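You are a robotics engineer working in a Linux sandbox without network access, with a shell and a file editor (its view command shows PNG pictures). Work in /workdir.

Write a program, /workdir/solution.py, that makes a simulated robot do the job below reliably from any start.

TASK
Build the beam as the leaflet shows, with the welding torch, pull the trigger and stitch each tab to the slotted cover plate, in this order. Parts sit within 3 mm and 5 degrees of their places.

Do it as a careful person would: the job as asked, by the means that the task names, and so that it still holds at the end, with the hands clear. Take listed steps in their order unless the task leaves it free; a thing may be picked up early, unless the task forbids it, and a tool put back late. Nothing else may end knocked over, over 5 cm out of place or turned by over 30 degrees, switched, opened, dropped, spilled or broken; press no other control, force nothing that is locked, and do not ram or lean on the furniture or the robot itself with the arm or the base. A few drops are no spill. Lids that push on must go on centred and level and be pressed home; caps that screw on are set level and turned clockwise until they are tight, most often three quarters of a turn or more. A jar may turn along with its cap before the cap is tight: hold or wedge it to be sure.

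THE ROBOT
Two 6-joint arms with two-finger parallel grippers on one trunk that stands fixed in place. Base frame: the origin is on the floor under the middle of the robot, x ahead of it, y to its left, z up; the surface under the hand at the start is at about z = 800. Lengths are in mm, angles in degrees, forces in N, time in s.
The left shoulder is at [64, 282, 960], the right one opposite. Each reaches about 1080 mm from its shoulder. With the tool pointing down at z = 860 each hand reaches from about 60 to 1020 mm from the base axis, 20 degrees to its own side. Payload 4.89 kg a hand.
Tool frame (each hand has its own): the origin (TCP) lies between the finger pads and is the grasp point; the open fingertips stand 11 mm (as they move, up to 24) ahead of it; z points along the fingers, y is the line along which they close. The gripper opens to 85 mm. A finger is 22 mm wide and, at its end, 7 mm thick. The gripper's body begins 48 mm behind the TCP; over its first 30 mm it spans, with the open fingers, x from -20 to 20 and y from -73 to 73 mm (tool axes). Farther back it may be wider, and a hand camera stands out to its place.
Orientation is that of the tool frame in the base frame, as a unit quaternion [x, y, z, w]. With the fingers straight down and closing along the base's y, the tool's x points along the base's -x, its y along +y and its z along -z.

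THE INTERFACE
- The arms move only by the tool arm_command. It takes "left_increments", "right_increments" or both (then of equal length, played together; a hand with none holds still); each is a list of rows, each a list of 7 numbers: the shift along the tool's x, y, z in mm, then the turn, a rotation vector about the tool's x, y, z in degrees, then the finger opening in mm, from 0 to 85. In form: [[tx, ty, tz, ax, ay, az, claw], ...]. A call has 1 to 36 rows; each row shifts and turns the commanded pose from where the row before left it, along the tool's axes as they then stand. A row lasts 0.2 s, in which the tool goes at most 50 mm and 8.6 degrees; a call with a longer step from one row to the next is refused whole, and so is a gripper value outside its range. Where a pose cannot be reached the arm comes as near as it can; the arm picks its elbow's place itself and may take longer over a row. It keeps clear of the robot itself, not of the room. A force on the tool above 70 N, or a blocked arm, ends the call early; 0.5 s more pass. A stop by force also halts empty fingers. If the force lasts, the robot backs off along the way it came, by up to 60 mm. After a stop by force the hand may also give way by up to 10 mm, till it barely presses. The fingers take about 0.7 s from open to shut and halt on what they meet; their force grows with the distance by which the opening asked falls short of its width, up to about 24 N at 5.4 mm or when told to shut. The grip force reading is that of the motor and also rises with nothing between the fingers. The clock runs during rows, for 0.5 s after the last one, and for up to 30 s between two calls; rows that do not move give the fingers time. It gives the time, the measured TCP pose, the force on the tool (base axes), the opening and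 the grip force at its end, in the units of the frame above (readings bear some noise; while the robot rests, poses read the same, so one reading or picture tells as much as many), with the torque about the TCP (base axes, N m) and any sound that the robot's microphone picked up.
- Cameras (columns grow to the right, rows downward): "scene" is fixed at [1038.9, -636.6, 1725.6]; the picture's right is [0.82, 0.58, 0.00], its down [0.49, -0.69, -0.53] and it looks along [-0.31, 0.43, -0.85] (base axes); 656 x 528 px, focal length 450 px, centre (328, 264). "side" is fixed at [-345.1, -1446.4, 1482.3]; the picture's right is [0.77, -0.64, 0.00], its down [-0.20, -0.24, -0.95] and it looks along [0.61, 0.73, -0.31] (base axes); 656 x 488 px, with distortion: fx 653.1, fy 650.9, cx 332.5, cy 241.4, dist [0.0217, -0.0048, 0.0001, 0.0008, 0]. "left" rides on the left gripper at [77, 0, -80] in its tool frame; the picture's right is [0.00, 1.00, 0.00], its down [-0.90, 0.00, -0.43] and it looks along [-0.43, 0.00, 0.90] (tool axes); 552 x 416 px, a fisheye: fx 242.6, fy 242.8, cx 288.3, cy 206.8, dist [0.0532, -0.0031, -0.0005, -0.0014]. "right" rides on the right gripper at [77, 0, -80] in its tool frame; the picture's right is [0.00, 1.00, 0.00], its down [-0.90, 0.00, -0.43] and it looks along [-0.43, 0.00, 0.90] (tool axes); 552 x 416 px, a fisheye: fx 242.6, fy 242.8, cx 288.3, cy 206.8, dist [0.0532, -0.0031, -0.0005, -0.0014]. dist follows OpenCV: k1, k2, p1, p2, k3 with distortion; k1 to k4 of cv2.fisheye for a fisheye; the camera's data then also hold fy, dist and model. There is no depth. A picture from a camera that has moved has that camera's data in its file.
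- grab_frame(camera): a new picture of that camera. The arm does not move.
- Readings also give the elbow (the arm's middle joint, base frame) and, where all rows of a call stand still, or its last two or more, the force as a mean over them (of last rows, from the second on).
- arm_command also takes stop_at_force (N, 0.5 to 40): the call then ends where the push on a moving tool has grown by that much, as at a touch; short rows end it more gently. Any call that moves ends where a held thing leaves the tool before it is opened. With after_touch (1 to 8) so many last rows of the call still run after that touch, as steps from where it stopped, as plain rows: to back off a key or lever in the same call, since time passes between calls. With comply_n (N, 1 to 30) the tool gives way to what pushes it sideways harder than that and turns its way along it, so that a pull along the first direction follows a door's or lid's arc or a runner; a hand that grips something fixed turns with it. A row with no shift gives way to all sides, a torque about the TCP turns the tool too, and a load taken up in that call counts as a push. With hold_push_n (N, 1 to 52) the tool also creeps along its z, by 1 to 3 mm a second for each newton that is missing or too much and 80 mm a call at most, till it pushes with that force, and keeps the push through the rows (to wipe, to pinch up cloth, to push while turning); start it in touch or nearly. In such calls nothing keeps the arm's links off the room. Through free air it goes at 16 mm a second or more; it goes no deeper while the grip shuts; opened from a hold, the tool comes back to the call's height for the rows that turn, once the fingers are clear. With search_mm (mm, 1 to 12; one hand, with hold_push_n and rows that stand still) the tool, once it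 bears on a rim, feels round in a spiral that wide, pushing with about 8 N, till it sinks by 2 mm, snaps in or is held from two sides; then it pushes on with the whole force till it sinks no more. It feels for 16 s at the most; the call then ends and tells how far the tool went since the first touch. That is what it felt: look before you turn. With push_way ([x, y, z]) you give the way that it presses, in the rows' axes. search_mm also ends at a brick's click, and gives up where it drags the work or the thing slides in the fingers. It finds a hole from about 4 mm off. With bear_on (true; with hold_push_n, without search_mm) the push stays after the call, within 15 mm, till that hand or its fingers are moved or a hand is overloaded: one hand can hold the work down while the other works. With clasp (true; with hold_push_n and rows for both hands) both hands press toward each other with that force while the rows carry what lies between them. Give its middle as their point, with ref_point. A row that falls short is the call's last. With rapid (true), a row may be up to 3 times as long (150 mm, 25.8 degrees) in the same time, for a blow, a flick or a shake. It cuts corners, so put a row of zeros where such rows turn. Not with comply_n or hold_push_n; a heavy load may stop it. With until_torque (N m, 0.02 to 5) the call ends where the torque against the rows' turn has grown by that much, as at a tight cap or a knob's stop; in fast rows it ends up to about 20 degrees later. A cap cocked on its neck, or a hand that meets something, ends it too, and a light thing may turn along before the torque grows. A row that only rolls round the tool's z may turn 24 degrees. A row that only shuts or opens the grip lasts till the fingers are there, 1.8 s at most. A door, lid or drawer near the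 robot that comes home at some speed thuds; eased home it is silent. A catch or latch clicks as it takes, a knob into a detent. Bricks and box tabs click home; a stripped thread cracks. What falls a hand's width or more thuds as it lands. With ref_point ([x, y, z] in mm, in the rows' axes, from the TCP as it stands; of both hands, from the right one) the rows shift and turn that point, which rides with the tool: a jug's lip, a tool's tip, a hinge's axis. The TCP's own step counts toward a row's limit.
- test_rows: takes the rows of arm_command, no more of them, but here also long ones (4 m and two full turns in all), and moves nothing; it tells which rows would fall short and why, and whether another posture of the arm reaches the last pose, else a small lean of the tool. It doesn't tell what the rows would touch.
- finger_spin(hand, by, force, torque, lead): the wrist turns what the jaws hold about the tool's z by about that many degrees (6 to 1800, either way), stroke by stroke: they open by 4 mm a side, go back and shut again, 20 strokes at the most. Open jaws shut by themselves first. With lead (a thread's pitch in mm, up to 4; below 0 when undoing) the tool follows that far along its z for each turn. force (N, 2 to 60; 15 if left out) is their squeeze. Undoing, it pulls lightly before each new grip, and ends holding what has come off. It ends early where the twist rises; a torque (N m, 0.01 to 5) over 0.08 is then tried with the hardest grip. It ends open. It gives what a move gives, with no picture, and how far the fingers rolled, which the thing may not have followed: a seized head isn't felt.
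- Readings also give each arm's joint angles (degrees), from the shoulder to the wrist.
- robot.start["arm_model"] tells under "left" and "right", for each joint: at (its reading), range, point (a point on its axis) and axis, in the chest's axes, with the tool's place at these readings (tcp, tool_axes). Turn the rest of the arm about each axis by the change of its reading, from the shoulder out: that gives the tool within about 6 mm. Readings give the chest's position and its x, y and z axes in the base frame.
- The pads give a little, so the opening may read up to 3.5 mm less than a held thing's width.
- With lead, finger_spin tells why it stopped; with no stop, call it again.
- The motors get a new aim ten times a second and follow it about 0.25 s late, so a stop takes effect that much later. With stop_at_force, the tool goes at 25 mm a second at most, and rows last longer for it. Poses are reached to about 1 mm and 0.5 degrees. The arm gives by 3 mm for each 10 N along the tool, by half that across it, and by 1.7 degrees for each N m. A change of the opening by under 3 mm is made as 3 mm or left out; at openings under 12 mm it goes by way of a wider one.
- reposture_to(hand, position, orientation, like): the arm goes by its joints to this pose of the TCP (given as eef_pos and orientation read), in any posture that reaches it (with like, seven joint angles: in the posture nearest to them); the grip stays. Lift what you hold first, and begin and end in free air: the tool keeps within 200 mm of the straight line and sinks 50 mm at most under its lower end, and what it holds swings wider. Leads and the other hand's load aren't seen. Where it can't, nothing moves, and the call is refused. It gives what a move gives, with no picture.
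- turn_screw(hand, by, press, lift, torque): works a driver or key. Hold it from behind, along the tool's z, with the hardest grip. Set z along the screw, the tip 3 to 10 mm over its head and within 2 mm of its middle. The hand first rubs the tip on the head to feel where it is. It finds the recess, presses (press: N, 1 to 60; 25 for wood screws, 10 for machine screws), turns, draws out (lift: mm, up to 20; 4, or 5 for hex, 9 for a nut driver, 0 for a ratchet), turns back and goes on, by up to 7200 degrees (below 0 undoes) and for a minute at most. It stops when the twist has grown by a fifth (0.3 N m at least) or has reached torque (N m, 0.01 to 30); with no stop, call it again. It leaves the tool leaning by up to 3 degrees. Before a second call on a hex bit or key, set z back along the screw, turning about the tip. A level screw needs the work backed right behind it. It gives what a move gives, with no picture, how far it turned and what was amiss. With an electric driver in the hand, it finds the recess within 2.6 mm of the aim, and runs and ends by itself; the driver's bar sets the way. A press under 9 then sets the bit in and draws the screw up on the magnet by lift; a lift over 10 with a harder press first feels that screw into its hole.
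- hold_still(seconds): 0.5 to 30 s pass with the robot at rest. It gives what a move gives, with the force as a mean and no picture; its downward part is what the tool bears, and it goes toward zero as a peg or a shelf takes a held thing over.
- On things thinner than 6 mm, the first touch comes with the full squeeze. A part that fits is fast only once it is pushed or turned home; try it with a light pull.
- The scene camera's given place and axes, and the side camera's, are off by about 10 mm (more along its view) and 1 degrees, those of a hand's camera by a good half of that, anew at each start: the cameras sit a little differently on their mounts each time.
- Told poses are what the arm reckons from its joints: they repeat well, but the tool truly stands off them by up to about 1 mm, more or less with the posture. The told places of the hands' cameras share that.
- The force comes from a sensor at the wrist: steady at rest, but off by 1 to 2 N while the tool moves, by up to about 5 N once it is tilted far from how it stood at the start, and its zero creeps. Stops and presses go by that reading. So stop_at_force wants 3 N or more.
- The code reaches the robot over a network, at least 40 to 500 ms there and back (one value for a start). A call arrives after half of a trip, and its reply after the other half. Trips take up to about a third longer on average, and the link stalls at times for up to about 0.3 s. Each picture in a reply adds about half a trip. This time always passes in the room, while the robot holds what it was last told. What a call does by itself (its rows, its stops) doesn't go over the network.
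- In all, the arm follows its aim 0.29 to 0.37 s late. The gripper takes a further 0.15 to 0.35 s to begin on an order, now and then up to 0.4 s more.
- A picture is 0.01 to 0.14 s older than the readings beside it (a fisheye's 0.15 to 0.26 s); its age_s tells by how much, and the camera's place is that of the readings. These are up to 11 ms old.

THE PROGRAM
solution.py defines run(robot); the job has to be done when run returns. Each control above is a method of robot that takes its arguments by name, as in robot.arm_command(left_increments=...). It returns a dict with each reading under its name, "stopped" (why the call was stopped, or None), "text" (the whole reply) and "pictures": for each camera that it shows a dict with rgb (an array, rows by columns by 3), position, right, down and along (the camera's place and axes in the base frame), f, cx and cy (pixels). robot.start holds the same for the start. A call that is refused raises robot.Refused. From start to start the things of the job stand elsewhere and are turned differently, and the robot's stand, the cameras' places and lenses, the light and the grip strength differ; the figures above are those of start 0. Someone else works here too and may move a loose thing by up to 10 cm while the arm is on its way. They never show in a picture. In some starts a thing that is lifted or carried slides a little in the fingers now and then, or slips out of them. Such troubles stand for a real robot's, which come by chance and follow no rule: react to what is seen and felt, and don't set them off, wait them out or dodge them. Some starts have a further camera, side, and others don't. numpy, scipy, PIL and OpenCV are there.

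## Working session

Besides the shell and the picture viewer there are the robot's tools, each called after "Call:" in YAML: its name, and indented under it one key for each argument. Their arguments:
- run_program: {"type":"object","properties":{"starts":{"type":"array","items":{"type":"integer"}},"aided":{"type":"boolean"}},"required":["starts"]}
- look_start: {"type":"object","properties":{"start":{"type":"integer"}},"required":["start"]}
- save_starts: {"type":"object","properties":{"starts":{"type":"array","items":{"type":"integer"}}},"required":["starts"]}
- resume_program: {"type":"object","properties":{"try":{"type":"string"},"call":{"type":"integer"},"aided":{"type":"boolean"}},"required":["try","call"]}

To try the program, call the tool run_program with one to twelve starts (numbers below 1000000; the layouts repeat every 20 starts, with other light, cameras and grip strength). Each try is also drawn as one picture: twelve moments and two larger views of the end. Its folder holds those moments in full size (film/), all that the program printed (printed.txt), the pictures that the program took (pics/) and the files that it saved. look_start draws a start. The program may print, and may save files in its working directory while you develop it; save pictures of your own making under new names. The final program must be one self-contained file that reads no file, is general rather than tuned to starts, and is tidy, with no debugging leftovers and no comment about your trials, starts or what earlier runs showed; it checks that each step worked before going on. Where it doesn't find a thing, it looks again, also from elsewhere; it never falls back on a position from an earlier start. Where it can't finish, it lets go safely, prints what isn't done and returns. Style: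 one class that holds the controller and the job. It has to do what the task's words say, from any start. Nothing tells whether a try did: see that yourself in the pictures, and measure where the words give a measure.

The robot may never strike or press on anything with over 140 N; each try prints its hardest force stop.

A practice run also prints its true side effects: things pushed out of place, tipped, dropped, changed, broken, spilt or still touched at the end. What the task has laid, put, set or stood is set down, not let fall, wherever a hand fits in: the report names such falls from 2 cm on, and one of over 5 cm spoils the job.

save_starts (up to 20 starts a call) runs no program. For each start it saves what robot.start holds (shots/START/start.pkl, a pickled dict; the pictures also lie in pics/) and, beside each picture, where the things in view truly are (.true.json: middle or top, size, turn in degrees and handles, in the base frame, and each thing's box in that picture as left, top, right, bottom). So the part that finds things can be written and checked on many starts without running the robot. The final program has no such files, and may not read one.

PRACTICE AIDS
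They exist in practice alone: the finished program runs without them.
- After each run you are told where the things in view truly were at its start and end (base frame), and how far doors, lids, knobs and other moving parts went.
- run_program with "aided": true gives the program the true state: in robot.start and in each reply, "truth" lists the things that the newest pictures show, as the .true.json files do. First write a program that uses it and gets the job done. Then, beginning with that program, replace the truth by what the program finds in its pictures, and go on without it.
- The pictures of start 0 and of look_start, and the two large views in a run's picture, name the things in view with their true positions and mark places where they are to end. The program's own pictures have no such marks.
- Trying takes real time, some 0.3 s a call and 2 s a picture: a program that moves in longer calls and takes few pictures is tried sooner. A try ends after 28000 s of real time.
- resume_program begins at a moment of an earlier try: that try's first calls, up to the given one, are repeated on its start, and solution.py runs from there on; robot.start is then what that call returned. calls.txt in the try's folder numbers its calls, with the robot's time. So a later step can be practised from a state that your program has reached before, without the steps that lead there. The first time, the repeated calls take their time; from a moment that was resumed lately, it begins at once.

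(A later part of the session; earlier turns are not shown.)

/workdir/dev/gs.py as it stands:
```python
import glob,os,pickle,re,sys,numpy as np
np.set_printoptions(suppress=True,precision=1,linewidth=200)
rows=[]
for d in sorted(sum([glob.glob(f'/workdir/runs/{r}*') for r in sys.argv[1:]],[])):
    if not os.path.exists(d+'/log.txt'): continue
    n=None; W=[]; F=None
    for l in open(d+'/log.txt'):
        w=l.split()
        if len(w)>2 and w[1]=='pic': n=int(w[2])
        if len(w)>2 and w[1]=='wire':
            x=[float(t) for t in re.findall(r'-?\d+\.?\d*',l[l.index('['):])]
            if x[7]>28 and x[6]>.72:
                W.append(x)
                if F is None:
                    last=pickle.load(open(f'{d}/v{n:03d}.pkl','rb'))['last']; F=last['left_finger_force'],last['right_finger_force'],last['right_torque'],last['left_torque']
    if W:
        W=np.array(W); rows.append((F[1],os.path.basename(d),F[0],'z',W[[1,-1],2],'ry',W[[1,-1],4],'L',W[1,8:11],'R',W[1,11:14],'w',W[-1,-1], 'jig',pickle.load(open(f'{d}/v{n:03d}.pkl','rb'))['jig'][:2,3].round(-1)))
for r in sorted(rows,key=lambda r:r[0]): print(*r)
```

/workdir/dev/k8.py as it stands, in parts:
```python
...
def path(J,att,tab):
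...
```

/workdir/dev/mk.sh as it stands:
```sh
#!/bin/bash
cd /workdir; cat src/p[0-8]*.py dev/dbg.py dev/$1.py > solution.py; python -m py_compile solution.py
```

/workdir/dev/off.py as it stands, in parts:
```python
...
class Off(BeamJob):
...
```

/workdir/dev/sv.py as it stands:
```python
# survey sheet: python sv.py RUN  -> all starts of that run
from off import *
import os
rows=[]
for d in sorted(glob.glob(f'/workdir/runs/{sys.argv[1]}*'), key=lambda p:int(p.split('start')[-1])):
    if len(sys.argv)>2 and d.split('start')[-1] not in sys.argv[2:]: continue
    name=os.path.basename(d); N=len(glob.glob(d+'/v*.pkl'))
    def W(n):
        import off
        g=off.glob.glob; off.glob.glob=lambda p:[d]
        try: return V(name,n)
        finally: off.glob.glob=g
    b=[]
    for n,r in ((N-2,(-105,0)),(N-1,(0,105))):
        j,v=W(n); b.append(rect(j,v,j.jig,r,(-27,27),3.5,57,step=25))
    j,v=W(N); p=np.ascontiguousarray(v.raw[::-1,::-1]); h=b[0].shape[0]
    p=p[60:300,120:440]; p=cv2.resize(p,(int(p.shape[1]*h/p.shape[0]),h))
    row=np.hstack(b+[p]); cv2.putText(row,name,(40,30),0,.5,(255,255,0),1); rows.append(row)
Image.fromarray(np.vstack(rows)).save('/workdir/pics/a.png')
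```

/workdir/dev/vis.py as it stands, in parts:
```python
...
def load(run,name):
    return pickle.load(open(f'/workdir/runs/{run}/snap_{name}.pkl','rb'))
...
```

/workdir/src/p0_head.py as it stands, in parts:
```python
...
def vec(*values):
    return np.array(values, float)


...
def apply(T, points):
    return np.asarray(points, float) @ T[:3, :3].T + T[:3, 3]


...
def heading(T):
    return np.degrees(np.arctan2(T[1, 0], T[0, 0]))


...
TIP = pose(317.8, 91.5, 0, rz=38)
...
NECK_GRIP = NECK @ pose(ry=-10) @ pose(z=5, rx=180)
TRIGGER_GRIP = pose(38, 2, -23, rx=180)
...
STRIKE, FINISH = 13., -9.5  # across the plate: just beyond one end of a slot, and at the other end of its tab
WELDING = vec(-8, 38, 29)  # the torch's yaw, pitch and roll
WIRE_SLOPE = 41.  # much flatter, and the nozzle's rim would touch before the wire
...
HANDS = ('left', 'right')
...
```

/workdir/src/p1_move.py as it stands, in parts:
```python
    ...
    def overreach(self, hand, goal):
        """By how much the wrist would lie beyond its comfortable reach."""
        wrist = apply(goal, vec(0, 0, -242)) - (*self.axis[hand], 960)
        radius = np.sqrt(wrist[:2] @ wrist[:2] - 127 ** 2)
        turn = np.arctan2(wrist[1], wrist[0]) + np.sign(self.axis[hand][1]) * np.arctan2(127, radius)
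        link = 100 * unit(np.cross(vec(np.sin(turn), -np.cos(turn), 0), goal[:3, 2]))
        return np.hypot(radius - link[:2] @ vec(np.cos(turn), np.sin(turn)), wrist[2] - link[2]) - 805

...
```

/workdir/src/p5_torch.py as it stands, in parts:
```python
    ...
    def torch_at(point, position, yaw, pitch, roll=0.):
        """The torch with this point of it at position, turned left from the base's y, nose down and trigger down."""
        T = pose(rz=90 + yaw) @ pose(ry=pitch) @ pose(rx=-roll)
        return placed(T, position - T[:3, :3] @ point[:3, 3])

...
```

```bash
cd /workdir/dev && cat > rch.py <<'E'
from off import *
import os
J={}
for d in sorted(glob.glob('/workdir/runs/0[67][0-9]*')):
    f=sorted(glob.glob(d+'/v*.pkl'))
    if len(f)<60: continue
    k=int(d.split('start')[1])%20
    if k in J: continue
    J[k]=pickle.load(open(f[55],'rb'))['jig'],int(d.split('start')[1])
j=Off(); 
for k in sorted(J):
    jig,s=J[k]
    p=f'/workdir/shots/{s}/start.pkl'
    st=pickle.load(open(p if os.path.exists(p) else '/workdir/shots/0/start.pkl','rb'))
    j.axis={h:vec(*st['arm_model'][h]['point'][0][:2]) for h in HANDS}
    o=[]
    for W in ((-8,38,29),(-8,43,23),(-8,47,18),(-12,45,21)):
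        m={h:max(j.overreach(h,j.torch_at(TIP,apply(jig,vec(x,y,z)),*W)@g) for x in (-77,75) for y,z in ((49,75),(-9.5,57),(0,115))) for h,g in (('left',NECK_GRIP),('right',TRIGGER_GRIP))}
        o.append(f"{m['left']:5.0f} {m['right']:5.0f} |")
    print(k,s,jig[:2,3].round(),round(heading(jig)),*o)
E
python rch.py
```

```text
0 40 [ 634. -187.] 90   -57  -253 |   -54  -212 |   -50  -176 |   -49  -194 |
1 41 [586. -85.] 90  -163  -242 |  -159  -194 |  -154  -155 |  -153  -173 |
2 42 [ 585. -135.] 90  -127  -268 |  -125  -223 |  -121  -184 |  -120  -202 |
3 83 [ 584. -137.] 90  -127  -270 |  -124  -224 |  -120  -186 |  -119  -204 |
4 44 [685. -35.] 90  -124  -142 |  -115   -96 |  -107   -57 |  -107   -75 |
5 45 [ 685. -185.] 90   -24  -210 |   -20  -170 |   -15  -135 |   -14  -153 |
6 46 [584. -36.] 90  -198  -214 |  -193  -165 |  -186  -125 |  -186  -143 |
7 47 [ 635. -136.] 90   -93  -230 |   -89  -186 |   -84  -149 |   -84  -167 |
8 48 [ 585. -136.] 90  -127  -268 |  -124  -223 |  -120  -185 |  -119  -203 |
9 49 [635. -86.] 90  -129  -207 |  -123  -161 |  -117  -122 |  -117  -140 |
10 50 [585. -86.] 90  -164  -242 |  -160  -195 |  -155  -155 |  -154  -174 |
11 31 [635. -87.] 90  -128  -207 |  -123  -161 |  -117  -122 |  -116  -141 |
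12 32 [685.  14.] 90  -153  -114 |  -143   -66 |  -133   -26 |  -134   -45 |
13 53 [586. -85.] 90  -163  -242 |  -159  -194 |  -154  -155 |  -153  -173 |
14 54 [ 635. -135.] 90   -94  -230 |   -90  -186 |   -85  -149 |   -84  -167 |
15 35 [ 735. -136.] 90   -23  -150 |   -16  -108 |    -9   -73 |    -9   -91 |
16 36 [634. -36.] 90  -162  -180 |  -155  -132 |  -147   -92 |  -147  -110 |
17 37 [585. -36.] 90  -198  -214 |  -192  -165 |  -186  -124 |  -186  -143 |
18 38 [ 585. -135.] 90  -127  -268 |  -125  -223 |  -121  -185 |  -120  -203 |
19 59 [585. -85.] 90  -164  -242 |  -160  -195 |  -155  -155 |  -154  -174 |
```

```bash
cd /workdir && sed -i 's/^WELDING = vec(-8, 38, 29)/WELDING = vec(-8, 47, 18)/' src/p0_head.py && grep -n WELDING src/p0_head.py && cat dev/full.py && dev/mk.sh full
```

```text
163:WELDING = vec(-8, 47, 18)  # the torch's yaw, pitch and roll
def run(robot):
    j = Dbg(robot)
    j.work()
    j.keep('end')
    if j.jig is not None and not any(j.opening[h] == 0 for h in HANDS):
        j.survey()
```

Call:
run_program:
  starts: [72,54,58,77,85,55,75,84,60,74]

```text
start 72: the program ran to its end; ended at 769 s after 398 calls; force stops 0; side effects: none; picture: runs/091_start72/film.png
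truly, at the start (base frame, mm): long notched rail middle [715.0, 397.0, 829.0], turned 0.0 degrees; long notched rail middle [715.0, 357.0, 829.0], turned 0.0 degrees; short cross rib middle [634.0, 287.0, 831.0], turned -90.0 degrees; short cross rib middle [688.0, 287.0, 831.0], turned -90.0 degrees; short cross rib middle [742.0, 287.0, 831.0], turned -90.0 degrees; short cross rib middle [796.0, 287.0, 831.0], turned -90.0 degrees; slotted cover plate middle [715.0, 191.0, 827.0], turned 0.0 degrees; welding torch middle [845.0, -141.0, 814.0], turned -144.0 degrees; welding magnet middle [655.0, 476.0, 808.0], turned 10.0 degrees; trigger mode dial middle [830.0, 595.0, 1068.0], turned to 0.0 degrees (shut 0.0, open 70.0); magnetic earth clamp middle [645.0, 615.0, 831.0], turned -90.0 degrees; current dial middle [830.0, 715.0, 1068.0], turned to 100.0 degrees (shut 0.0, open 200.0); welder power switch middle [830.0, 730.0, 985.0], turned to 90.0 degrees (shut 0.0, open 90.0); beam parts board middle [715.0, 285.0, 812.0], turned -90.0 degrees; steel test coupon middle [650.0, -185.0, 803.0], turned -86.0 degrees; earth plug middle [808.0, 720.0, 875.0], turned -90.0 degrees
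truly, at the end (base frame, mm): long notched rail middle [665.0, 14.0, 832.0], turned -90.0 degrees; long notched rail middle [705.0, 14.0, 832.0], turned -90.0 degrees; short cross rib middle [686.0, -60.0, 834.0], turned 0.0 degrees; short cross rib middle [685.0, -11.0, 834.0], turned 0.0 degrees; short cross rib middle [685.0, 40.0, 834.0], turned 0.0 degrees; short cross rib middle [685.0, 89.0, 834.0], turned 0.0 degrees; slotted cover plate middle [685.0, 14.0, 854.0], turned -90.0 degrees; welding torch middle [843.0, -141.0, 814.0], turned -144.0 degrees; beam jig middle [685.0, 14.0, 813.0], turned -90.0 degrees; gas nozzle middle [818.0, 33.0, 813.0], turned -144.0 degrees; beam parts board middle [715.0, 285.0, 812.0], turned -90.0 degrees; steel test coupon middle [650.0, -185.0, 803.0], turned -86.0 degrees; steel test coupon middle [810.0, -208.0, 803.0], turned -114.0 degrees; leaflet middle [965.0, 260.0, 933.0], turned -90.0 degrees; torch trigger middle [860.0, -217.0, 815.0], slid to -0.0 (shut 0.0, open 4.0); wire brush middle [645.0, -450.0, 820.0], turned 93.0 degrees
truly, parts that move: trigger mode dial turns from 0 (shut) to 70 (open) degrees: 0 at the start, 0 to 0 on the way, 0 at the end; current dial turns from 0 (shut) to 200 (open) degrees: 100 at the start, 100 to 100 on the way, 100 at the end; welder power switch turns from 0 (shut) to 90 (open) degrees: 90 at the start, 90 to 90 on the way, 90 at the end; torch trigger slides from 0 (shut) to 4 (open) mm: -0 at the start, -0 to 4 on the way, -0 at the end
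The beam is built, each tab is stitched and the torch is back in its place.

start 54: the program ran to its end; ended at 739 s after 324 calls; force stops 0; side effects: none; picture: runs/091_start54/film.png
truly, at the start (base frame, mm): long notched rail middle [665.0, 247.0, 829.0], turned 0.0 degrees; long notched rail middle [665.0, 207.0, 829.0], turned 0.0 degrees; short cross rib middle [584.0, 137.0, 831.0], turned -90.0 degrees; short cross rib middle [638.0, 137.0, 831.0], turned -90.0 degrees; short cross rib middle [692.0, 137.0, 831.0], turned -90.0 degrees; short cross rib middle [746.0, 137.0, 831.0], turned -90.0 degrees; slotted cover plate middle [665.0, 41.0, 827.0], turned 0.0 degrees; welding torch middle [795.0, -291.0, 814.0], turned -144.0 degrees; trigger mode dial middle [780.0, 445.0, 1068.0], turned to 0.0 degrees (shut 0.0, open 70.0); gas test button middle [783.0, 512.0, 985.0], slid to -0.0 (shut 0.0, open 4.0); current dial middle [780.0, 565.0, 1068.0], turned to 100.0 degrees (shut 0.0, open 200.0); welder power switch middle [780.0, 580.0, 985.0], turned to 90.0 degrees (shut 0.0, open 90.0); welding magnet middle [605.0, 326.0, 808.0], turned 10.0 degrees; magnetic earth clamp middle [595.0, 465.0, 831.0], turned -90.0 degrees; earth plug middle [758.0, 570.0, 875.0], turned -90.0 degrees; beam parts board middle [665.0, 135.0, 812.0], turned -90.0 degrees
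truly, at the end (base frame, mm): long notched rail middle [615.0, -136.0, 832.0], turned -90.0 degrees; long notched rail middle [655.0, -136.0, 832.0], turned -90.0 degrees; short cross rib middle [635.0, -210.0, 834.0], turned 0.0 degrees; short cross rib middle [635.0, -160.0, 834.0], turned 0.0 degrees; short cross rib middle [635.0, -111.0, 834.0], turned 0.0 degrees; short cross rib middle [635.0, -61.0, 834.0], turned 0.0 degrees; slotted cover plate middle [635.0, -135.0, 854.0], turned -90.0 degrees; welding torch middle [793.0, -292.0, 814.0], turned -144.0 degrees; beam jig middle [635.0, -135.0, 813.0], turned -90.0 degrees; gas nozzle middle [768.0, -118.0, 813.0], turned -144.0 degrees; beam parts board middle [665.0, 135.0, 812.0], turned -90.0 degrees; steel test coupon middle [600.0, -335.0, 803.0], turned -86.0 degrees; steel test coupon middle [686.0, -356.0, 803.0], turned -82.0 degrees; leaflet middle [910.0, 110.0, 933.0], turned -90.0 degrees; torch trigger middle [810.0, -368.0, 815.0], slid to -0.0 (shut 0.0, open 4.0); wire brush middle [595.0, -600.0, 820.0], turned 93.0 degrees
truly, parts that move: trigger mode dial turns from 0 (shut) to 70 (open) degrees: 0 at the start, 0 to 0 on the way, 0 at the end; gas test button slides from 0 (shut) to 4 (open) mm: -0 at the start, -0 to -0 on the way, -0 at the end; current dial turns from 0 (shut) to 200 (open) degrees: 100 at the start, 100 to 100 on the way, 100 at the end; welder power switch turns from 0 (shut) to 90 (open) degrees: 90 at the start, 90 to 90 on the way, 90 at the end; torch trigger slides from 0 (shut) to 4 (open) mm: -0 at the start, -0 to 4 on the way, -0 at the end
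The beam is built, each tab is stitched and the torch is back in its place.

start 58: the program ran to its end; ended at 704 s after 374 calls; force stops 0; side effects: none; picture: runs/091_start58/film.png
truly, at the start (base frame, mm): long notched rail middle [615.0, 247.0, 829.0], turned 0.0 degrees; long notched rail middle [615.0, 207.0, 829.0], turned 0.0 degrees; short cross rib middle [534.0, 137.0, 831.0], turned -90.0 degrees; short cross rib middle [588.0, 137.0, 831.0], turned -90.0 degrees; short cross rib middle [642.0, 137.0, 831.0], turned -90.0 degrees; short cross rib middle [696.0, 137.0, 831.0], turned -90.0 degrees; slotted cover plate middle [615.0, 41.0, 827.0], turned 0.0 degrees; welding torch middle [745.0, -291.0, 814.0], turned -144.0 degrees; trigger mode dial middle [730.0, 445.0, 1068.0], turned to 0.0 degrees (shut 0.0, open 70.0); welding magnet middle [555.0, 326.0, 808.0], turned 10.0 degrees; beam jig middle [585.0, -135.0, 813.0], turned -90.0 degrees; steel test coupon middle [550.0, -335.0, 803.0], turned -86.0 degrees; magnetic earth clamp middle [545.0, 465.0, 831.0], turned -90.0 degrees; steel test coupon middle [652.0, -342.0, 803.0], turned -89.0 degrees; beam parts board middle [615.0, 135.0, 812.0], turned -90.0 degrees; gas nozzle middle [720.0, -117.0, 813.0], turned -144.0 degrees
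truly, at the end (base frame, mm): long notched rail middle [565.0, -135.0, 832.0], turned -90.0 degrees; long notched rail middle [605.0, -135.0, 832.0], turned -90.0 degrees; short cross rib middle [586.0, -210.0, 834.0], turned 0.0 degrees; short cross rib middle [586.0, -160.0, 834.0], turned 0.0 degrees; short cross rib middle [585.0, -110.0, 834.0], turned 0.0 degrees; short cross rib middle [585.0, -61.0, 834.0], turned 0.0 degrees; slotted cover plate middle [585.0, -135.0, 854.0], turned -90.0 degrees; welding torch middle [743.0, -291.0, 814.0], turned -144.0 degrees; beam jig middle [585.0, -135.0, 813.0], turned -90.0 degrees; gas nozzle middle [718.0, -117.0, 813.0], turned -144.0 degrees; beam parts board middle [615.0, 135.0, 812.0], turned -90.0 degrees; steel test coupon middle [550.0, -335.0, 803.0], turned -86.0 degrees; steel test coupon middle [652.0, -342.0, 803.0], turned -89.0 degrees; leaflet middle [865.0, 110.0, 933.0], turned -90.0 degrees; wire brush middle [545.0, -600.0, 820.0], turned 93.0 degrees; torch trigger middle [760.0, -367.0, 815.0], slid to -0.0 (shut 0.0, open 4.0)
truly, parts that move: trigger mode dial turns from 0 (shut) to 70 (open) degrees: 0 at the start, 0 to 0 on the way, 0 at the end; torch trigger slides from 0 (shut) to 4 (open) mm: -0 at the start, -0 to 4 on the way, -0 at the end; current dial turns from 0 (shut) to 200 (open) degrees: 100 at the start, 100 to 100 on the way, 100 at the end; gas test button slides from 0 (shut) to 4 (open) mm: -0 at the start, -0 to -0 on the way, -0 at the end
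The beam is built, each tab is stitched and the torch is back in its place.

start 77: the program ran to its end; ended at 759 s after 349 calls; force stops 0; side effects: none; picture: runs/091_start77/film.png
truly, at the start (base frame, mm): long notched rail middle [615.0, 347.0, 829.0], turned 0.0 degrees; long notched rail middle [615.0, 307.0, 829.0], turned 0.0 degrees; short cross rib middle [534.0, 237.0, 831.0], turned -90.0 degrees; short cross rib middle [588.0, 237.0, 831.0], turned -90.0 degrees; short cross rib middle [642.0, 237.0, 831.0], turned -90.0 degrees; short cross rib middle [696.0, 237.0, 831.0], turned -90.0 degrees; slotted cover plate middle [615.0, 141.0, 827.0], turned 0.0 degrees; welding torch middle [745.0, -191.0, 814.0], turned -144.0 degrees; beam jig middle [585.0, -35.0, 813.0], turned -90.0 degrees; welding magnet middle [555.0, 426.0, 808.0], turned 10.0 degrees; trigger mode dial middle [730.0, 545.0, 1068.0], turned to 0.0 degrees (shut 0.0, open 70.0); beam parts board middle [615.0, 235.0, 812.0], turned -90.0 degrees; gas nozzle middle [720.0, -17.0, 813.0], turned -144.0 degrees; steel test coupon middle [550.0, -235.0, 803.0], turned -86.0 degrees; steel test coupon middle [646.0, -255.0, 803.0], turned -71.0 degrees; magnetic earth clamp middle [545.0, 565.0, 831.0], turned -90.0 degrees
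truly, at the end (base frame, mm): long notched rail middle [564.0, -36.0, 832.0], turned -90.0 degrees; long notched rail middle [604.0, -36.0, 832.0], turned -90.0 degrees; short cross rib middle [584.0, -110.0, 834.0], turned 0.0 degrees; short cross rib middle [585.0, -60.0, 835.0], turned 0.0 degrees; short cross rib middle [585.0, -10.0, 835.0], turned -1.0 degrees; short cross rib middle [585.0, 39.0, 835.0], turned -1.0 degrees; slotted cover plate middle [585.0, -34.0, 855.0], turned -90.0 degrees; welding torch middle [744.0, -191.0, 814.0], turned -144.0 degrees; beam jig middle [584.0, -35.0, 813.0], turned -90.0 degrees; gas nozzle middle [720.0, -17.0, 813.0], turned -144.0 degrees; beam parts board middle [615.0, 235.0, 812.0], turned -90.0 degrees; steel test coupon middle [550.0, -235.0, 803.0], turned -86.0 degrees; wire brush middle [545.0, -500.0, 820.0], turned 93.0 degrees; steel test coupon middle [646.0, -255.0, 803.0], turned -71.0 degrees; leaflet middle [865.0, 210.0, 933.0], turned -90.0 degrees; torch trigger middle [760.0, -268.0, 815.0], slid to -0.0 (shut 0.0, open 4.0)
truly, parts that move: trigger mode dial turns from 0 (shut) to 70 (open) degrees: 0 at the start, 0 to 0 on the way, 0 at the end; torch trigger slides from 0 (shut) to 4 (open) mm: -0 at the start, -0 to 4 on the way, -0 at the end; gas test button slides from 0 (shut) to 4 (open) mm: -0 at the start, -0 to -0 on the way, -0 at the end
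The beam is built, each tab is stitched and the torch is back in its place.

start 85: the program ran to its end; ended at 752 s after 366 calls; force stops 0; side effects: none; picture: runs/091_start85/film.png
truly, at the start (base frame, mm): long notched rail middle [715.0, 197.0, 829.0], turned 0.0 degrees; long notched rail middle [715.0, 157.0, 829.0], turned 0.0 degrees; short cross rib middle [634.0, 87.0, 831.0], turned -90.0 degrees; short cross rib middle [688.0, 87.0, 831.0], turned -90.0 degrees; short cross rib middle [742.0, 87.0, 831.0], turned -90.0 degrees; short cross rib middle [796.0, 87.0, 831.0], turned -90.0 degrees; slotted cover plate middle [715.0, -9.0, 827.0], turned 0.0 degrees; welding torch middle [845.0, -341.0, 814.0], turned -144.0 degrees; welding magnet middle [655.0, 276.0, 808.0], turned 10.0 degrees; trigger mode dial middle [830.0, 395.0, 1068.0], turned to 0.0 degrees (shut 0.0, open 70.0); beam parts board middle [715.0, 85.0, 812.0], turned -90.0 degrees; magnetic earth clamp middle [645.0, 415.0, 831.0], turned -90.0 degrees; beam jig middle [685.0, -185.0, 813.0], turned -90.0 degrees; steel test coupon middle [650.0, -385.0, 803.0], turned -86.0 degrees; current dial middle [830.0, 515.0, 1068.0], turned to 100.0 degrees (shut 0.0, open 200.0); welder power switch middle [830.0, 530.0, 985.0], turned to 90.0 degrees (shut 0.0, open 90.0)
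truly, at the end (base frame, mm): long notched rail middle [665.0, -185.0, 832.0], turned -90.0 degrees; long notched rail middle [705.0, -185.0, 832.0], turned -90.0 degrees; short cross rib middle [685.0, -260.0, 834.0], turned 0.0 degrees; short cross rib middle [685.0, -210.0, 834.0], turned 0.0 degrees; short cross rib middle [685.0, -160.0, 834.0], turned 0.0 degrees; short cross rib middle [685.0, -110.0, 834.0], turned 0.0 degrees; slotted cover plate middle [685.0, -185.0, 854.0], turned -90.0 degrees; welding torch middle [843.0, -340.0, 814.0], turned -143.0 degrees; beam jig middle [685.0, -185.0, 813.0], turned -90.0 degrees; gas nozzle middle [817.0, -167.0, 813.0], turned -143.0 degrees; beam parts board middle [715.0, 85.0, 812.0], turned -90.0 degrees; steel test coupon middle [650.0, -385.0, 803.0], turned -86.0 degrees; steel test coupon middle [773.0, -418.0, 803.0], turned -118.0 degrees; leaflet middle [965.0, 60.0, 933.0], turned -90.0 degrees; flat steel plate middle [954.0, -323.0, 803.0], turned -95.0 degrees; torch trigger middle [859.0, -417.0, 815.0], slid to -0.0 (shut 0.0, open 4.0)
truly, parts that move: trigger mode dial turns from 0 (shut) to 70 (open) degrees: 0 at the start, 0 to 0 on the way, 0 at the end; current dial turns from 0 (shut) to 200 (open) degrees: 100 at the start, 100 to 100 on the way, 100 at the end; welder power switch turns from 0 (shut) to 90 (open) degrees: 90 at the start, 90 to 90 on the way, 90 at the end; torch trigger slides from 0 (shut) to 4 (open) mm: -0 at the start, -0 to 4.1 on the way, -0 at the end; gas test button slides from 0 (shut) to 4 (open) mm: -0 at the start, -0 to -0 on the way, -0 at the end
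The beam is built, each tab is stitched and the torch is back in its place.

start 55: the program ran to its end; ended at 693 s after 353 calls; force stops 0; side effects: none; picture: runs/091_start55/film.png
truly, at the start (base frame, mm): long notched rail middle [765.0, 247.0, 829.0], turned 0.0 degrees; long notched rail middle [765.0, 207.0, 829.0], turned 0.0 degrees; short cross rib middle [684.0, 137.0, 831.0], turned -90.0 degrees; short cross rib middle [738.0, 137.0, 831.0], turned -90.0 degrees; short cross rib middle [792.0, 137.0, 831.0], turned -90.0 degrees; short cross rib middle [846.0, 137.0, 831.0], turned -90.0 degrees; slotted cover plate middle [765.0, 41.0, 827.0], turned 0.0 degrees; welding torch middle [895.0, -291.0, 814.0], turned -144.0 degrees; steel test coupon middle [700.0, -335.0, 803.0], turned -86.0 degrees; welding magnet middle [705.0, 326.0, 808.0], turned 10.0 degrees; beam jig middle [735.0, -135.0, 813.0], turned -90.0 degrees; trigger mode dial middle [880.0, 445.0, 1068.0], turned to 0.0 degrees (shut 0.0, open 70.0); magnetic earth clamp middle [695.0, 465.0, 831.0], turned -90.0 degrees; beam parts board middle [765.0, 135.0, 812.0], turned -90.0 degrees; current dial middle [880.0, 565.0, 1068.0], turned to 100.0 degrees (shut 0.0, open 200.0); steel test coupon middle [850.0, -356.0, 803.0], turned -109.0 degrees
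truly, at the end (base frame, mm): long notched rail middle [715.0, -136.0, 832.0], turned -90.0 degrees; long notched rail middle [755.0, -136.0, 832.0], turned -90.0 degrees; short cross rib middle [736.0, -210.0, 834.0], turned 0.0 degrees; short cross rib middle [736.0, -161.0, 834.0], turned 0.0 degrees; short cross rib middle [736.0, -111.0, 834.0], turned 0.0 degrees; short cross rib middle [735.0, -61.0, 834.0], turned 0.0 degrees; slotted cover plate middle [735.0, -136.0, 854.0], turned -90.0 degrees; welding torch middle [893.0, -290.0, 814.0], turned -144.0 degrees; beam jig middle [735.0, -136.0, 813.0], turned -90.0 degrees; gas nozzle middle [867.0, -116.0, 813.0], turned -144.0 degrees; beam parts board middle [765.0, 135.0, 812.0], turned -90.0 degrees; steel test coupon middle [700.0, -335.0, 803.0], turned -86.0 degrees; steel test coupon middle [850.0, -356.0, 803.0], turned -109.0 degrees; leaflet middle [1015.0, 110.0, 933.0], turned -90.0 degrees; torch trigger middle [909.0, -367.0, 815.0], slid to -0.0 (shut 0.0, open 4.0); flat steel plate middle [1021.0, -308.0, 803.0], turned -79.0 degrees
truly, parts that move: trigger mode dial turns from 0 (shut) to 70 (open) degrees: 0 at the start, 0 to 0 on the way, 0 at the end; current dial turns from 0 (shut) to 200 (open) degrees: 100 at the start, 100 to 100 on the way, 100 at the end; torch trigger slides from 0 (shut) to 4 (open) mm: -0 at the start, -0 to 4 on the way, -0 at the end; welder power switch turns from 0 (shut) to 90 (open) degrees: 90 at the start, 90 to 90 on the way, 90 at the end
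The beam is built, each tab is stitched and the torch is back in its place.

start 75: the program ran to its end; ended at 865 s after 430 calls; force stops 0; side effects: none; picture: runs/091_start75/film.png
truly, at the start (base frame, mm): long notched rail middle [765.0, 247.0, 829.0], turned 0.0 degrees; long notched rail middle [765.0, 207.0, 829.0], turned 0.0 degrees; short cross rib middle [684.0, 137.0, 831.0], turned -90.0 degrees; short cross rib middle [738.0, 137.0, 831.0], turned -90.0 degrees; short cross rib middle [792.0, 137.0, 831.0], turned -90.0 degrees; short cross rib middle [846.0, 137.0, 831.0], turned -90.0 degrees; slotted cover plate middle [765.0, 41.0, 827.0], turned 0.0 degrees; welding torch middle [895.0, -291.0, 814.0], turned -144.0 degrees; steel test coupon middle [700.0, -335.0, 803.0], turned -86.0 degrees; steel test coupon middle [850.0, -356.0, 803.0], turned -109.0 degrees; beam jig middle [735.0, -135.0, 813.0], turned -90.0 degrees; torch trigger middle [911.0, -368.0, 815.0], slid to -0.0 (shut 0.0, open 4.0); welding magnet middle [705.0, 326.0, 808.0], turned 10.0 degrees; wire brush middle [695.0, -600.0, 820.0], turned 93.0 degrees; pliers middle [782.0, -562.0, 808.0], turned -82.0 degrees; beam parts board middle [765.0, 135.0, 812.0], turned -90.0 degrees
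truly, at the end (base frame, mm): long notched rail middle [715.0, -136.0, 832.0], turned -90.0 degrees; long notched rail middle [755.0, -136.0, 832.0], turned -90.0 degrees; short cross rib middle [735.0, -210.0, 834.0], turned 0.0 degrees; short cross rib middle [735.0, -160.0, 834.0], turned 0.0 degrees; short cross rib middle [735.0, -111.0, 834.0], turned 0.0 degrees; short cross rib middle [735.0, -61.0, 834.0], turned 0.0 degrees; slotted cover plate middle [736.0, -135.0, 854.0], turned -90.0 degrees; welding torch middle [892.0, -292.0, 814.0], turned -143.0 degrees; beam jig middle [735.0, -135.0, 813.0], turned -90.0 degrees; gas nozzle middle [865.0, -118.0, 813.0], turned -143.0 degrees; beam parts board middle [765.0, 135.0, 812.0], turned -90.0 degrees; steel test coupon middle [700.0, -335.0, 803.0], turned -86.0 degrees; steel test coupon middle [860.0, -357.0, 803.0], turned -118.0 degrees; leaflet middle [1015.0, 110.0, 933.0], turned -90.0 degrees; torch trigger middle [909.0, -368.0, 815.0], slid to -0.0 (shut 0.0, open 4.0); flat steel plate middle [1021.0, -308.0, 803.0], turned -79.0 degrees
truly, parts that move: torch trigger slides from 0 (shut) to 4 (open) mm: -0 at the start, -0 to 4.1 on the way, -0 at the end; trigger mode dial turns from 0 (shut) to 70 (open) degrees: 0 at the start, 0 to 0 on the way, 0 at the end; gas test button slides from 0 (shut) to 4 (open) mm: -0 at the start, -0 to -0 on the way, -0 at the end; current dial turns from 0 (shut) to 200 (open) degrees: 100 at the start, 100 to 100 on the way, 100 at the end; welder power switch turns from 0 (shut) to 90 (open) degrees: 90 at the start, 90 to 90 on the way, 90 at the end
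The beam is built, each tab is stitched and the torch is back in its place.

start 84: the program ran to its end; ended at 715 s after 323 calls; force stops 0; side effects: none; picture: runs/091_start84/film.png
truly, at the start (base frame, mm): long notched rail middle [715.0, 347.0, 829.0], turned 0.0 degrees; long notched rail middle [715.0, 307.0, 829.0], turned 0.0 degrees; short cross rib middle [634.0, 237.0, 831.0], turned -90.0 degrees; short cross rib middle [688.0, 237.0, 831.0], turned -90.0 degrees; short cross rib middle [742.0, 237.0, 831.0], turned -90.0 degrees; short cross rib middle [796.0, 237.0, 831.0], turned -90.0 degrees; slotted cover plate middle [715.0, 141.0, 827.0], turned 0.0 degrees; welding torch middle [845.0, -191.0, 814.0], turned -144.0 degrees; welding magnet middle [655.0, 426.0, 808.0], turned 10.0 degrees; beam jig middle [685.0, -35.0, 813.0], turned -90.0 degrees; steel test coupon middle [650.0, -235.0, 803.0], turned -86.0 degrees; beam parts board middle [715.0, 235.0, 812.0], turned -90.0 degrees; magnetic earth clamp middle [645.0, 565.0, 831.0], turned -90.0 degrees; trigger mode dial middle [830.0, 545.0, 1068.0], turned to 0.0 degrees (shut 0.0, open 70.0); gas nozzle middle [820.0, -17.0, 813.0], turned -144.0 degrees; steel test coupon middle [800.0, -244.0, 803.0], turned -88.0 degrees
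truly, at the end (base frame, mm): long notched rail middle [665.0, -36.0, 832.0], turned -90.0 degrees; long notched rail middle [705.0, -36.0, 832.0], turned -90.0 degrees; short cross rib middle [685.0, -111.0, 834.0], turned 0.0 degrees; short cross rib middle [685.0, -60.0, 834.0], turned 0.0 degrees; short cross rib middle [685.0, -11.0, 834.0], turned 0.0 degrees; short cross rib middle [686.0, 39.0, 834.0], turned 0.0 degrees; slotted cover plate middle [685.0, -36.0, 854.0], turned -90.0 degrees; welding torch middle [843.0, -191.0, 814.0], turned -144.0 degrees; beam jig middle [685.0, -35.0, 813.0], turned -90.0 degrees; gas nozzle middle [818.0, -17.0, 813.0], turned -144.0 degrees; beam parts board middle [715.0, 235.0, 812.0], turned -90.0 degrees; steel test coupon middle [650.0, -235.0, 803.0], turned -86.0 degrees; steel test coupon middle [800.0, -244.0, 803.0], turned -88.0 degrees; leaflet middle [965.0, 210.0, 933.0], turned -90.0 degrees; torch trigger middle [860.0, -267.0, 815.0], slid to -0.0 (shut 0.0, open 4.0); wire brush middle [645.0, -500.0, 820.0], turned 93.0 degrees
truly, parts that move: trigger mode dial turns from 0 (shut) to 70 (open) degrees: 0 at the start, 0 to 0 on the way, 0 at the end; torch trigger slides from 0 (shut) to 4 (open) mm: -0 at the start, -0 to 4 on the way, -0 at the end; gas test button slides from 0 (shut) to 4 (open) mm: -0 at the start, -0 to -0 on the way, -0 at the end; current dial turns from 0 (shut) to 200 (open) degrees: 100 at the start, 100 to 100 on the way, 100 at the end; welder power switch turns from 0 (shut) to 90 (open) degrees: 90 at the start, 90 to 90 on the way, 90 at the end
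The beam is built, each tab is stitched and the torch is back in its place.

start 60: the program ran to its end; ended at 614 s after 326 calls; force stops 0; side effects: none; picture: runs/091_start60/film.png
truly, at the start (base frame, mm): long notched rail middle [665.0, 197.0, 829.0], turned 0.0 degrees; long notched rail middle [665.0, 157.0, 829.0], turned 0.0 degrees; short cross rib middle [584.0, 87.0, 831.0], turned -90.0 degrees; short cross rib middle [638.0, 87.0, 831.0], turned -90.0 degrees; short cross rib middle [692.0, 87.0, 831.0], turned -90.0 degrees; short cross rib middle [746.0, 87.0, 831.0], turned -90.0 degrees; slotted cover plate middle [665.0, -9.0, 827.0], turned 0.0 degrees; welding torch middle [795.0, -341.0, 814.0], turned -144.0 degrees; beam parts board middle [665.0, 85.0, 812.0], turned -90.0 degrees; welding magnet middle [605.0, 276.0, 808.0], turned 10.0 degrees; steel test coupon middle [600.0, -385.0, 803.0], turned -86.0 degrees; steel test coupon middle [682.0, -393.0, 803.0], turned -94.0 degrees; trigger mode dial middle [780.0, 395.0, 1068.0], turned to 0.0 degrees (shut 0.0, open 70.0); beam jig middle [635.0, -185.0, 813.0], turned -90.0 degrees; magnetic earth clamp middle [595.0, 415.0, 831.0], turned -90.0 degrees; torch trigger middle [811.0, -418.0, 815.0], slid to -0.0 (shut 0.0, open 4.0)
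truly, at the end (base frame, mm): long notched rail middle [615.0, -186.0, 832.0], turned -90.0 degrees; long notched rail middle [655.0, -186.0, 832.0], turned -90.0 degrees; short cross rib middle [636.0, -260.0, 834.0], turned 0.0 degrees; short cross rib middle [635.0, -210.0, 834.0], turned 0.0 degrees; short cross rib middle [635.0, -160.0, 835.0], turned 0.0 degrees; short cross rib middle [636.0, -111.0, 835.0], turned 0.0 degrees; slotted cover plate middle [635.0, -186.0, 855.0], turned -90.0 degrees; welding torch middle [791.0, -341.0, 814.0], turned -143.0 degrees; beam jig middle [635.0, -185.0, 813.0], turned -90.0 degrees; gas nozzle middle [764.0, -167.0, 813.0], turned -143.0 degrees; beam parts board middle [665.0, 85.0, 812.0], turned -90.0 degrees; steel test coupon middle [600.0, -385.0, 803.0], turned -86.0 degrees; steel test coupon middle [682.0, -393.0, 803.0], turned -94.0 degrees; leaflet middle [908.0, 62.0, 933.0], turned -91.0 degrees; torch trigger middle [808.0, -417.0, 815.0], slid to -0.0 (shut 0.0, open 4.0); flat steel plate middle [908.0, -329.0, 803.0], turned -88.0 degrees
truly, parts that move: trigger mode dial turns from 0 (shut) to 70 (open) degrees: 0 at the start, 0 to 0 on the way, 0 at the end; torch trigger slides from 0 (shut) to 4 (open) mm: -0 at the start, -0 to 4.1 on the way, -0 at the end; current dial turns from 0 (shut) to 200 (open) degrees: 100 at the start, 100 to 100 on the way, 100 at the end; gas test button slides from 0 (shut) to 4 (open) mm: -0 at the start, -0 to -0 on the way, -0 at the end; welder power switch turns from 0 (shut) to 90 (open) degrees: 90 at the start, 90 to 90 on the way, 90 at the end
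The beam is built, each tab is stitched and the torch is back in its place.

start 74: the program ran to its end; ended at 811 s after 414 calls; force stops 0; side effects: none; picture: runs/091_start74/film.png
truly, at the start (base frame, mm): long notched rail middle [665.0, 247.0, 829.0], turned 0.0 degrees; long notched rail middle [665.0, 207.0, 829.0], turned 0.0 degrees; short cross rib middle [584.0, 137.0, 831.0], turned -90.0 degrees; short cross rib middle [638.0, 137.0, 831.0], turned -90.0 degrees; short cross rib middle [692.0, 137.0, 831.0], turned -90.0 degrees; short cross rib middle [746.0, 137.0, 831.0], turned -90.0 degrees; slotted cover plate middle [665.0, 41.0, 827.0], turned 0.0 degrees; welding torch middle [795.0, -291.0, 814.0], turned -144.0 degrees; beam jig middle [635.0, -135.0, 813.0], turned -90.0 degrees; steel test coupon middle [600.0, -335.0, 803.0], turned -86.0 degrees; welding magnet middle [605.0, 326.0, 808.0], turned 10.0 degrees; trigger mode dial middle [780.0, 445.0, 1068.0], turned to 0.0 degrees (shut 0.0, open 70.0); steel test coupon middle [686.0, -356.0, 803.0], turned -82.0 degrees; gas nozzle middle [770.0, -117.0, 813.0], turned -144.0 degrees; beam parts board middle [665.0, 135.0, 812.0], turned -90.0 degrees; magnetic earth clamp middle [595.0, 465.0, 831.0], turned -90.0 degrees
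truly, at the end (base frame, mm): long notched rail middle [615.0, -135.0, 832.0], turned -90.0 degrees; long notched rail middle [655.0, -136.0, 832.0], turned -90.0 degrees; short cross rib middle [635.0, -210.0, 834.0], turned 0.0 degrees; short cross rib middle [636.0, -161.0, 834.0], turned 0.0 degrees; short cross rib middle [636.0, -111.0, 834.0], turned 0.0 degrees; short cross rib middle [635.0, -60.0, 834.0], turned 0.0 degrees; slotted cover plate middle [635.0, -135.0, 854.0], turned -90.0 degrees; welding torch middle [791.0, -291.0, 814.0], turned -143.0 degrees; beam jig middle [635.0, -135.0, 813.0], turned -90.0 degrees; gas nozzle middle [764.0, -117.0, 813.0], turned -143.0 degrees; beam parts board middle [665.0, 135.0, 812.0], turned -90.0 degrees; steel test coupon middle [600.0, -335.0, 803.0], turned -86.0 degrees; steel test coupon middle [686.0, -356.0, 803.0], turned -82.0 degrees; leaflet middle [910.0, 110.0, 933.0], turned -90.0 degrees; torch trigger middle [809.0, -367.0, 815.0], slid to -0.0 (shut 0.0, open 4.0); wire brush middle [595.0, -600.0, 820.0], turned 93.0 degrees
truly, parts that move: trigger mode dial turns from 0 (shut) to 70 (open) degrees: 0 at the start, 0 to 0 on the way, 0 at the end; torch trigger slides from 0 (shut) to 4 (open) mm: -0 at the start, -0 to 4.1 on the way, -0 at the end; welder power switch turns from 0 (shut) to 90 (open) degrees: 90 at the start, 90 to 90 on the way, 90 at the end; gas test button slides from 0 (shut) to 4 (open) mm: -0 at the start, -0 to -0 on the way, -0 at the end; current dial turns from 0 (shut) to 200 (open) degrees: 100 at the start, 100 to 100 on the way, 100 at the end
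The beam is built, each tab is stitched and the torch is back in its place.
```

```bash
cd /workdir; python dev/gs.py 091 | cut -c1-200; grep -c 'covered.*True' runs/091*/log.txt | tr '\n' ' '; grep -c steepen runs/091*/log.txt | tr '\n' ' '; grep -H 'SHORT\|MOVE [^N]' runs/091*/log.txt | cut -c1-200; grep -h 'in sight' runs/091*/log.txt | awk '{print $4}' | sort | uniq -c; cd dev; python sv.py 091
```

```text
16.5 091_start55 28.5 z [-1.   4.1] ry [-2.8 -4.4] L [-8.2  7.7  5.7] R [  9.9  -5.2 -17.7] w 40.8 jig [ 730. -130.]
17.3 091_start77 32.6 z [0.6 5.7] ry [ 0.9 -0.6] L [-9.7  5.   6.3] R [ 12.5  -4.8 -17.6] w 42.8 jig [590. -30.]
18.6 091_start58 22.9 z [-1.   0.3] ry [-4.8 -5. ] L [-9.3  4.9  4.4] R [ 12.   -7.2 -19. ] w 38.3 jig [ 580. -130.]
18.9 091_start54 22.2 z [0.1 0.9] ry [-2.9 -3.1] L [-7.   6.3  8.1] R [ 10.6  -5.6 -18.5] w 39.2 jig [ 640. -130.]
18.9 091_start85 36.7 z [1.8 3.3] ry [-1.3 -1.8] L [-8.4  5.8  3.1] R [  7.4  -7.7 -19.9] w 43.3 jig [ 680. -190.]
19.2 091_start72 22.5 z [-0.1  1.9] ry [-2.3 -4.7] L [-7.7  6.1  7.9] R [  6.4  -5.2 -21.2] w 39.2 jig [690.  10.]
19.8 091_start84 33.5 z [1.5 8.5] ry [-5.1 -8.6] L [-9.1  7.6  2.9] R [ 10.8  -8.4 -15.9] w 40.8 jig [690. -40.]
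20.4 091_start60 38.6 z [1.3 2.3] ry [-2.3 -2.1] L [-11.7   7.    2.8] R [ 10.6  -4.3 -18.4] w 43.1 jig [ 630. -190.]
21.7 091_start75 33.9 z [2.3 2.2] ry [4.6 3. ] L [-5.1  8.   3.4] R [  7.   -7.3 -18. ] w 42.0 jig [ 740. -140.]
27.7 091_start74 30.0 z [-0.5  1.1] ry [-7.2 -7.1] L [-6.8  6.9  6. ] R [  6.1  -9.  -15.9] w 39.5 jig [ 640. -130.]
runs/091_start54/log.txt:4 runs/091_start55/log.txt:4 runs/091_start58/log.txt:4 runs/091_start60/log.txt:4 runs/091_start72/log.txt:4 runs/091_start74/log.txt:4 runs/091_start75/log.txt:4 runs/091_start77/log.txt:4 runs/091_start84/log.txt:4 runs/091_start85/log.txt:4 runs/091_start54/log.txt:0 runs/091_start55/log.txt:0 runs/091_start58/log.txt:0 runs/091_start60/log.txt:0 runs/091_start72/log.txt:0 runs/091_start74/log.txt:1 runs/091_start75/log.txt:0 runs/091_start77/log.txt:0 runs/091_start84/log.txt:1 runs/091_start85/log.txt:0 runs/091_start58/log.txt:131s MOVE stopped in row 3 (left hand): the held thing left the tool; the commanded pose is now the measured one [] ['fit_part', 'pick', 'rise', 'go']
runs/091_start72/log.txt:188s MOVE stopped in row 4 (left hand): the held thing left the tool; the commanded pose is now the measured one [] ['fit_part', 'pick', 'rise', 'go']
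runs/091_start72/log.txt:298s MOVE stopped in row 5 (left hand): the held thing left the tool; the commanded pose is now the measured one [] ['insert', 'line_up', 'look_from', 'go']
runs/091_start75/log.txt:190s MOVE stopped in row 3 (left hand): the held thing left the tool; the commanded pose is now the measured one [] ['fit_part', 'pick', 'rise', 'go']
runs/091_start75/log.txt:434s MOVE stopped in row 4 (left hand): the held thing left the tool; the commanded pose is now the measured one [] ['fit_part', 'pick', 'rise', 'go']
runs/091_start85/log.txt:327s MOVE stopped in row 8 (left hand): the held thing left the tool; the commanded pose is now the measured one [] ['insert', 'line_up', 'look_from', 'go']
     80 1.0
```

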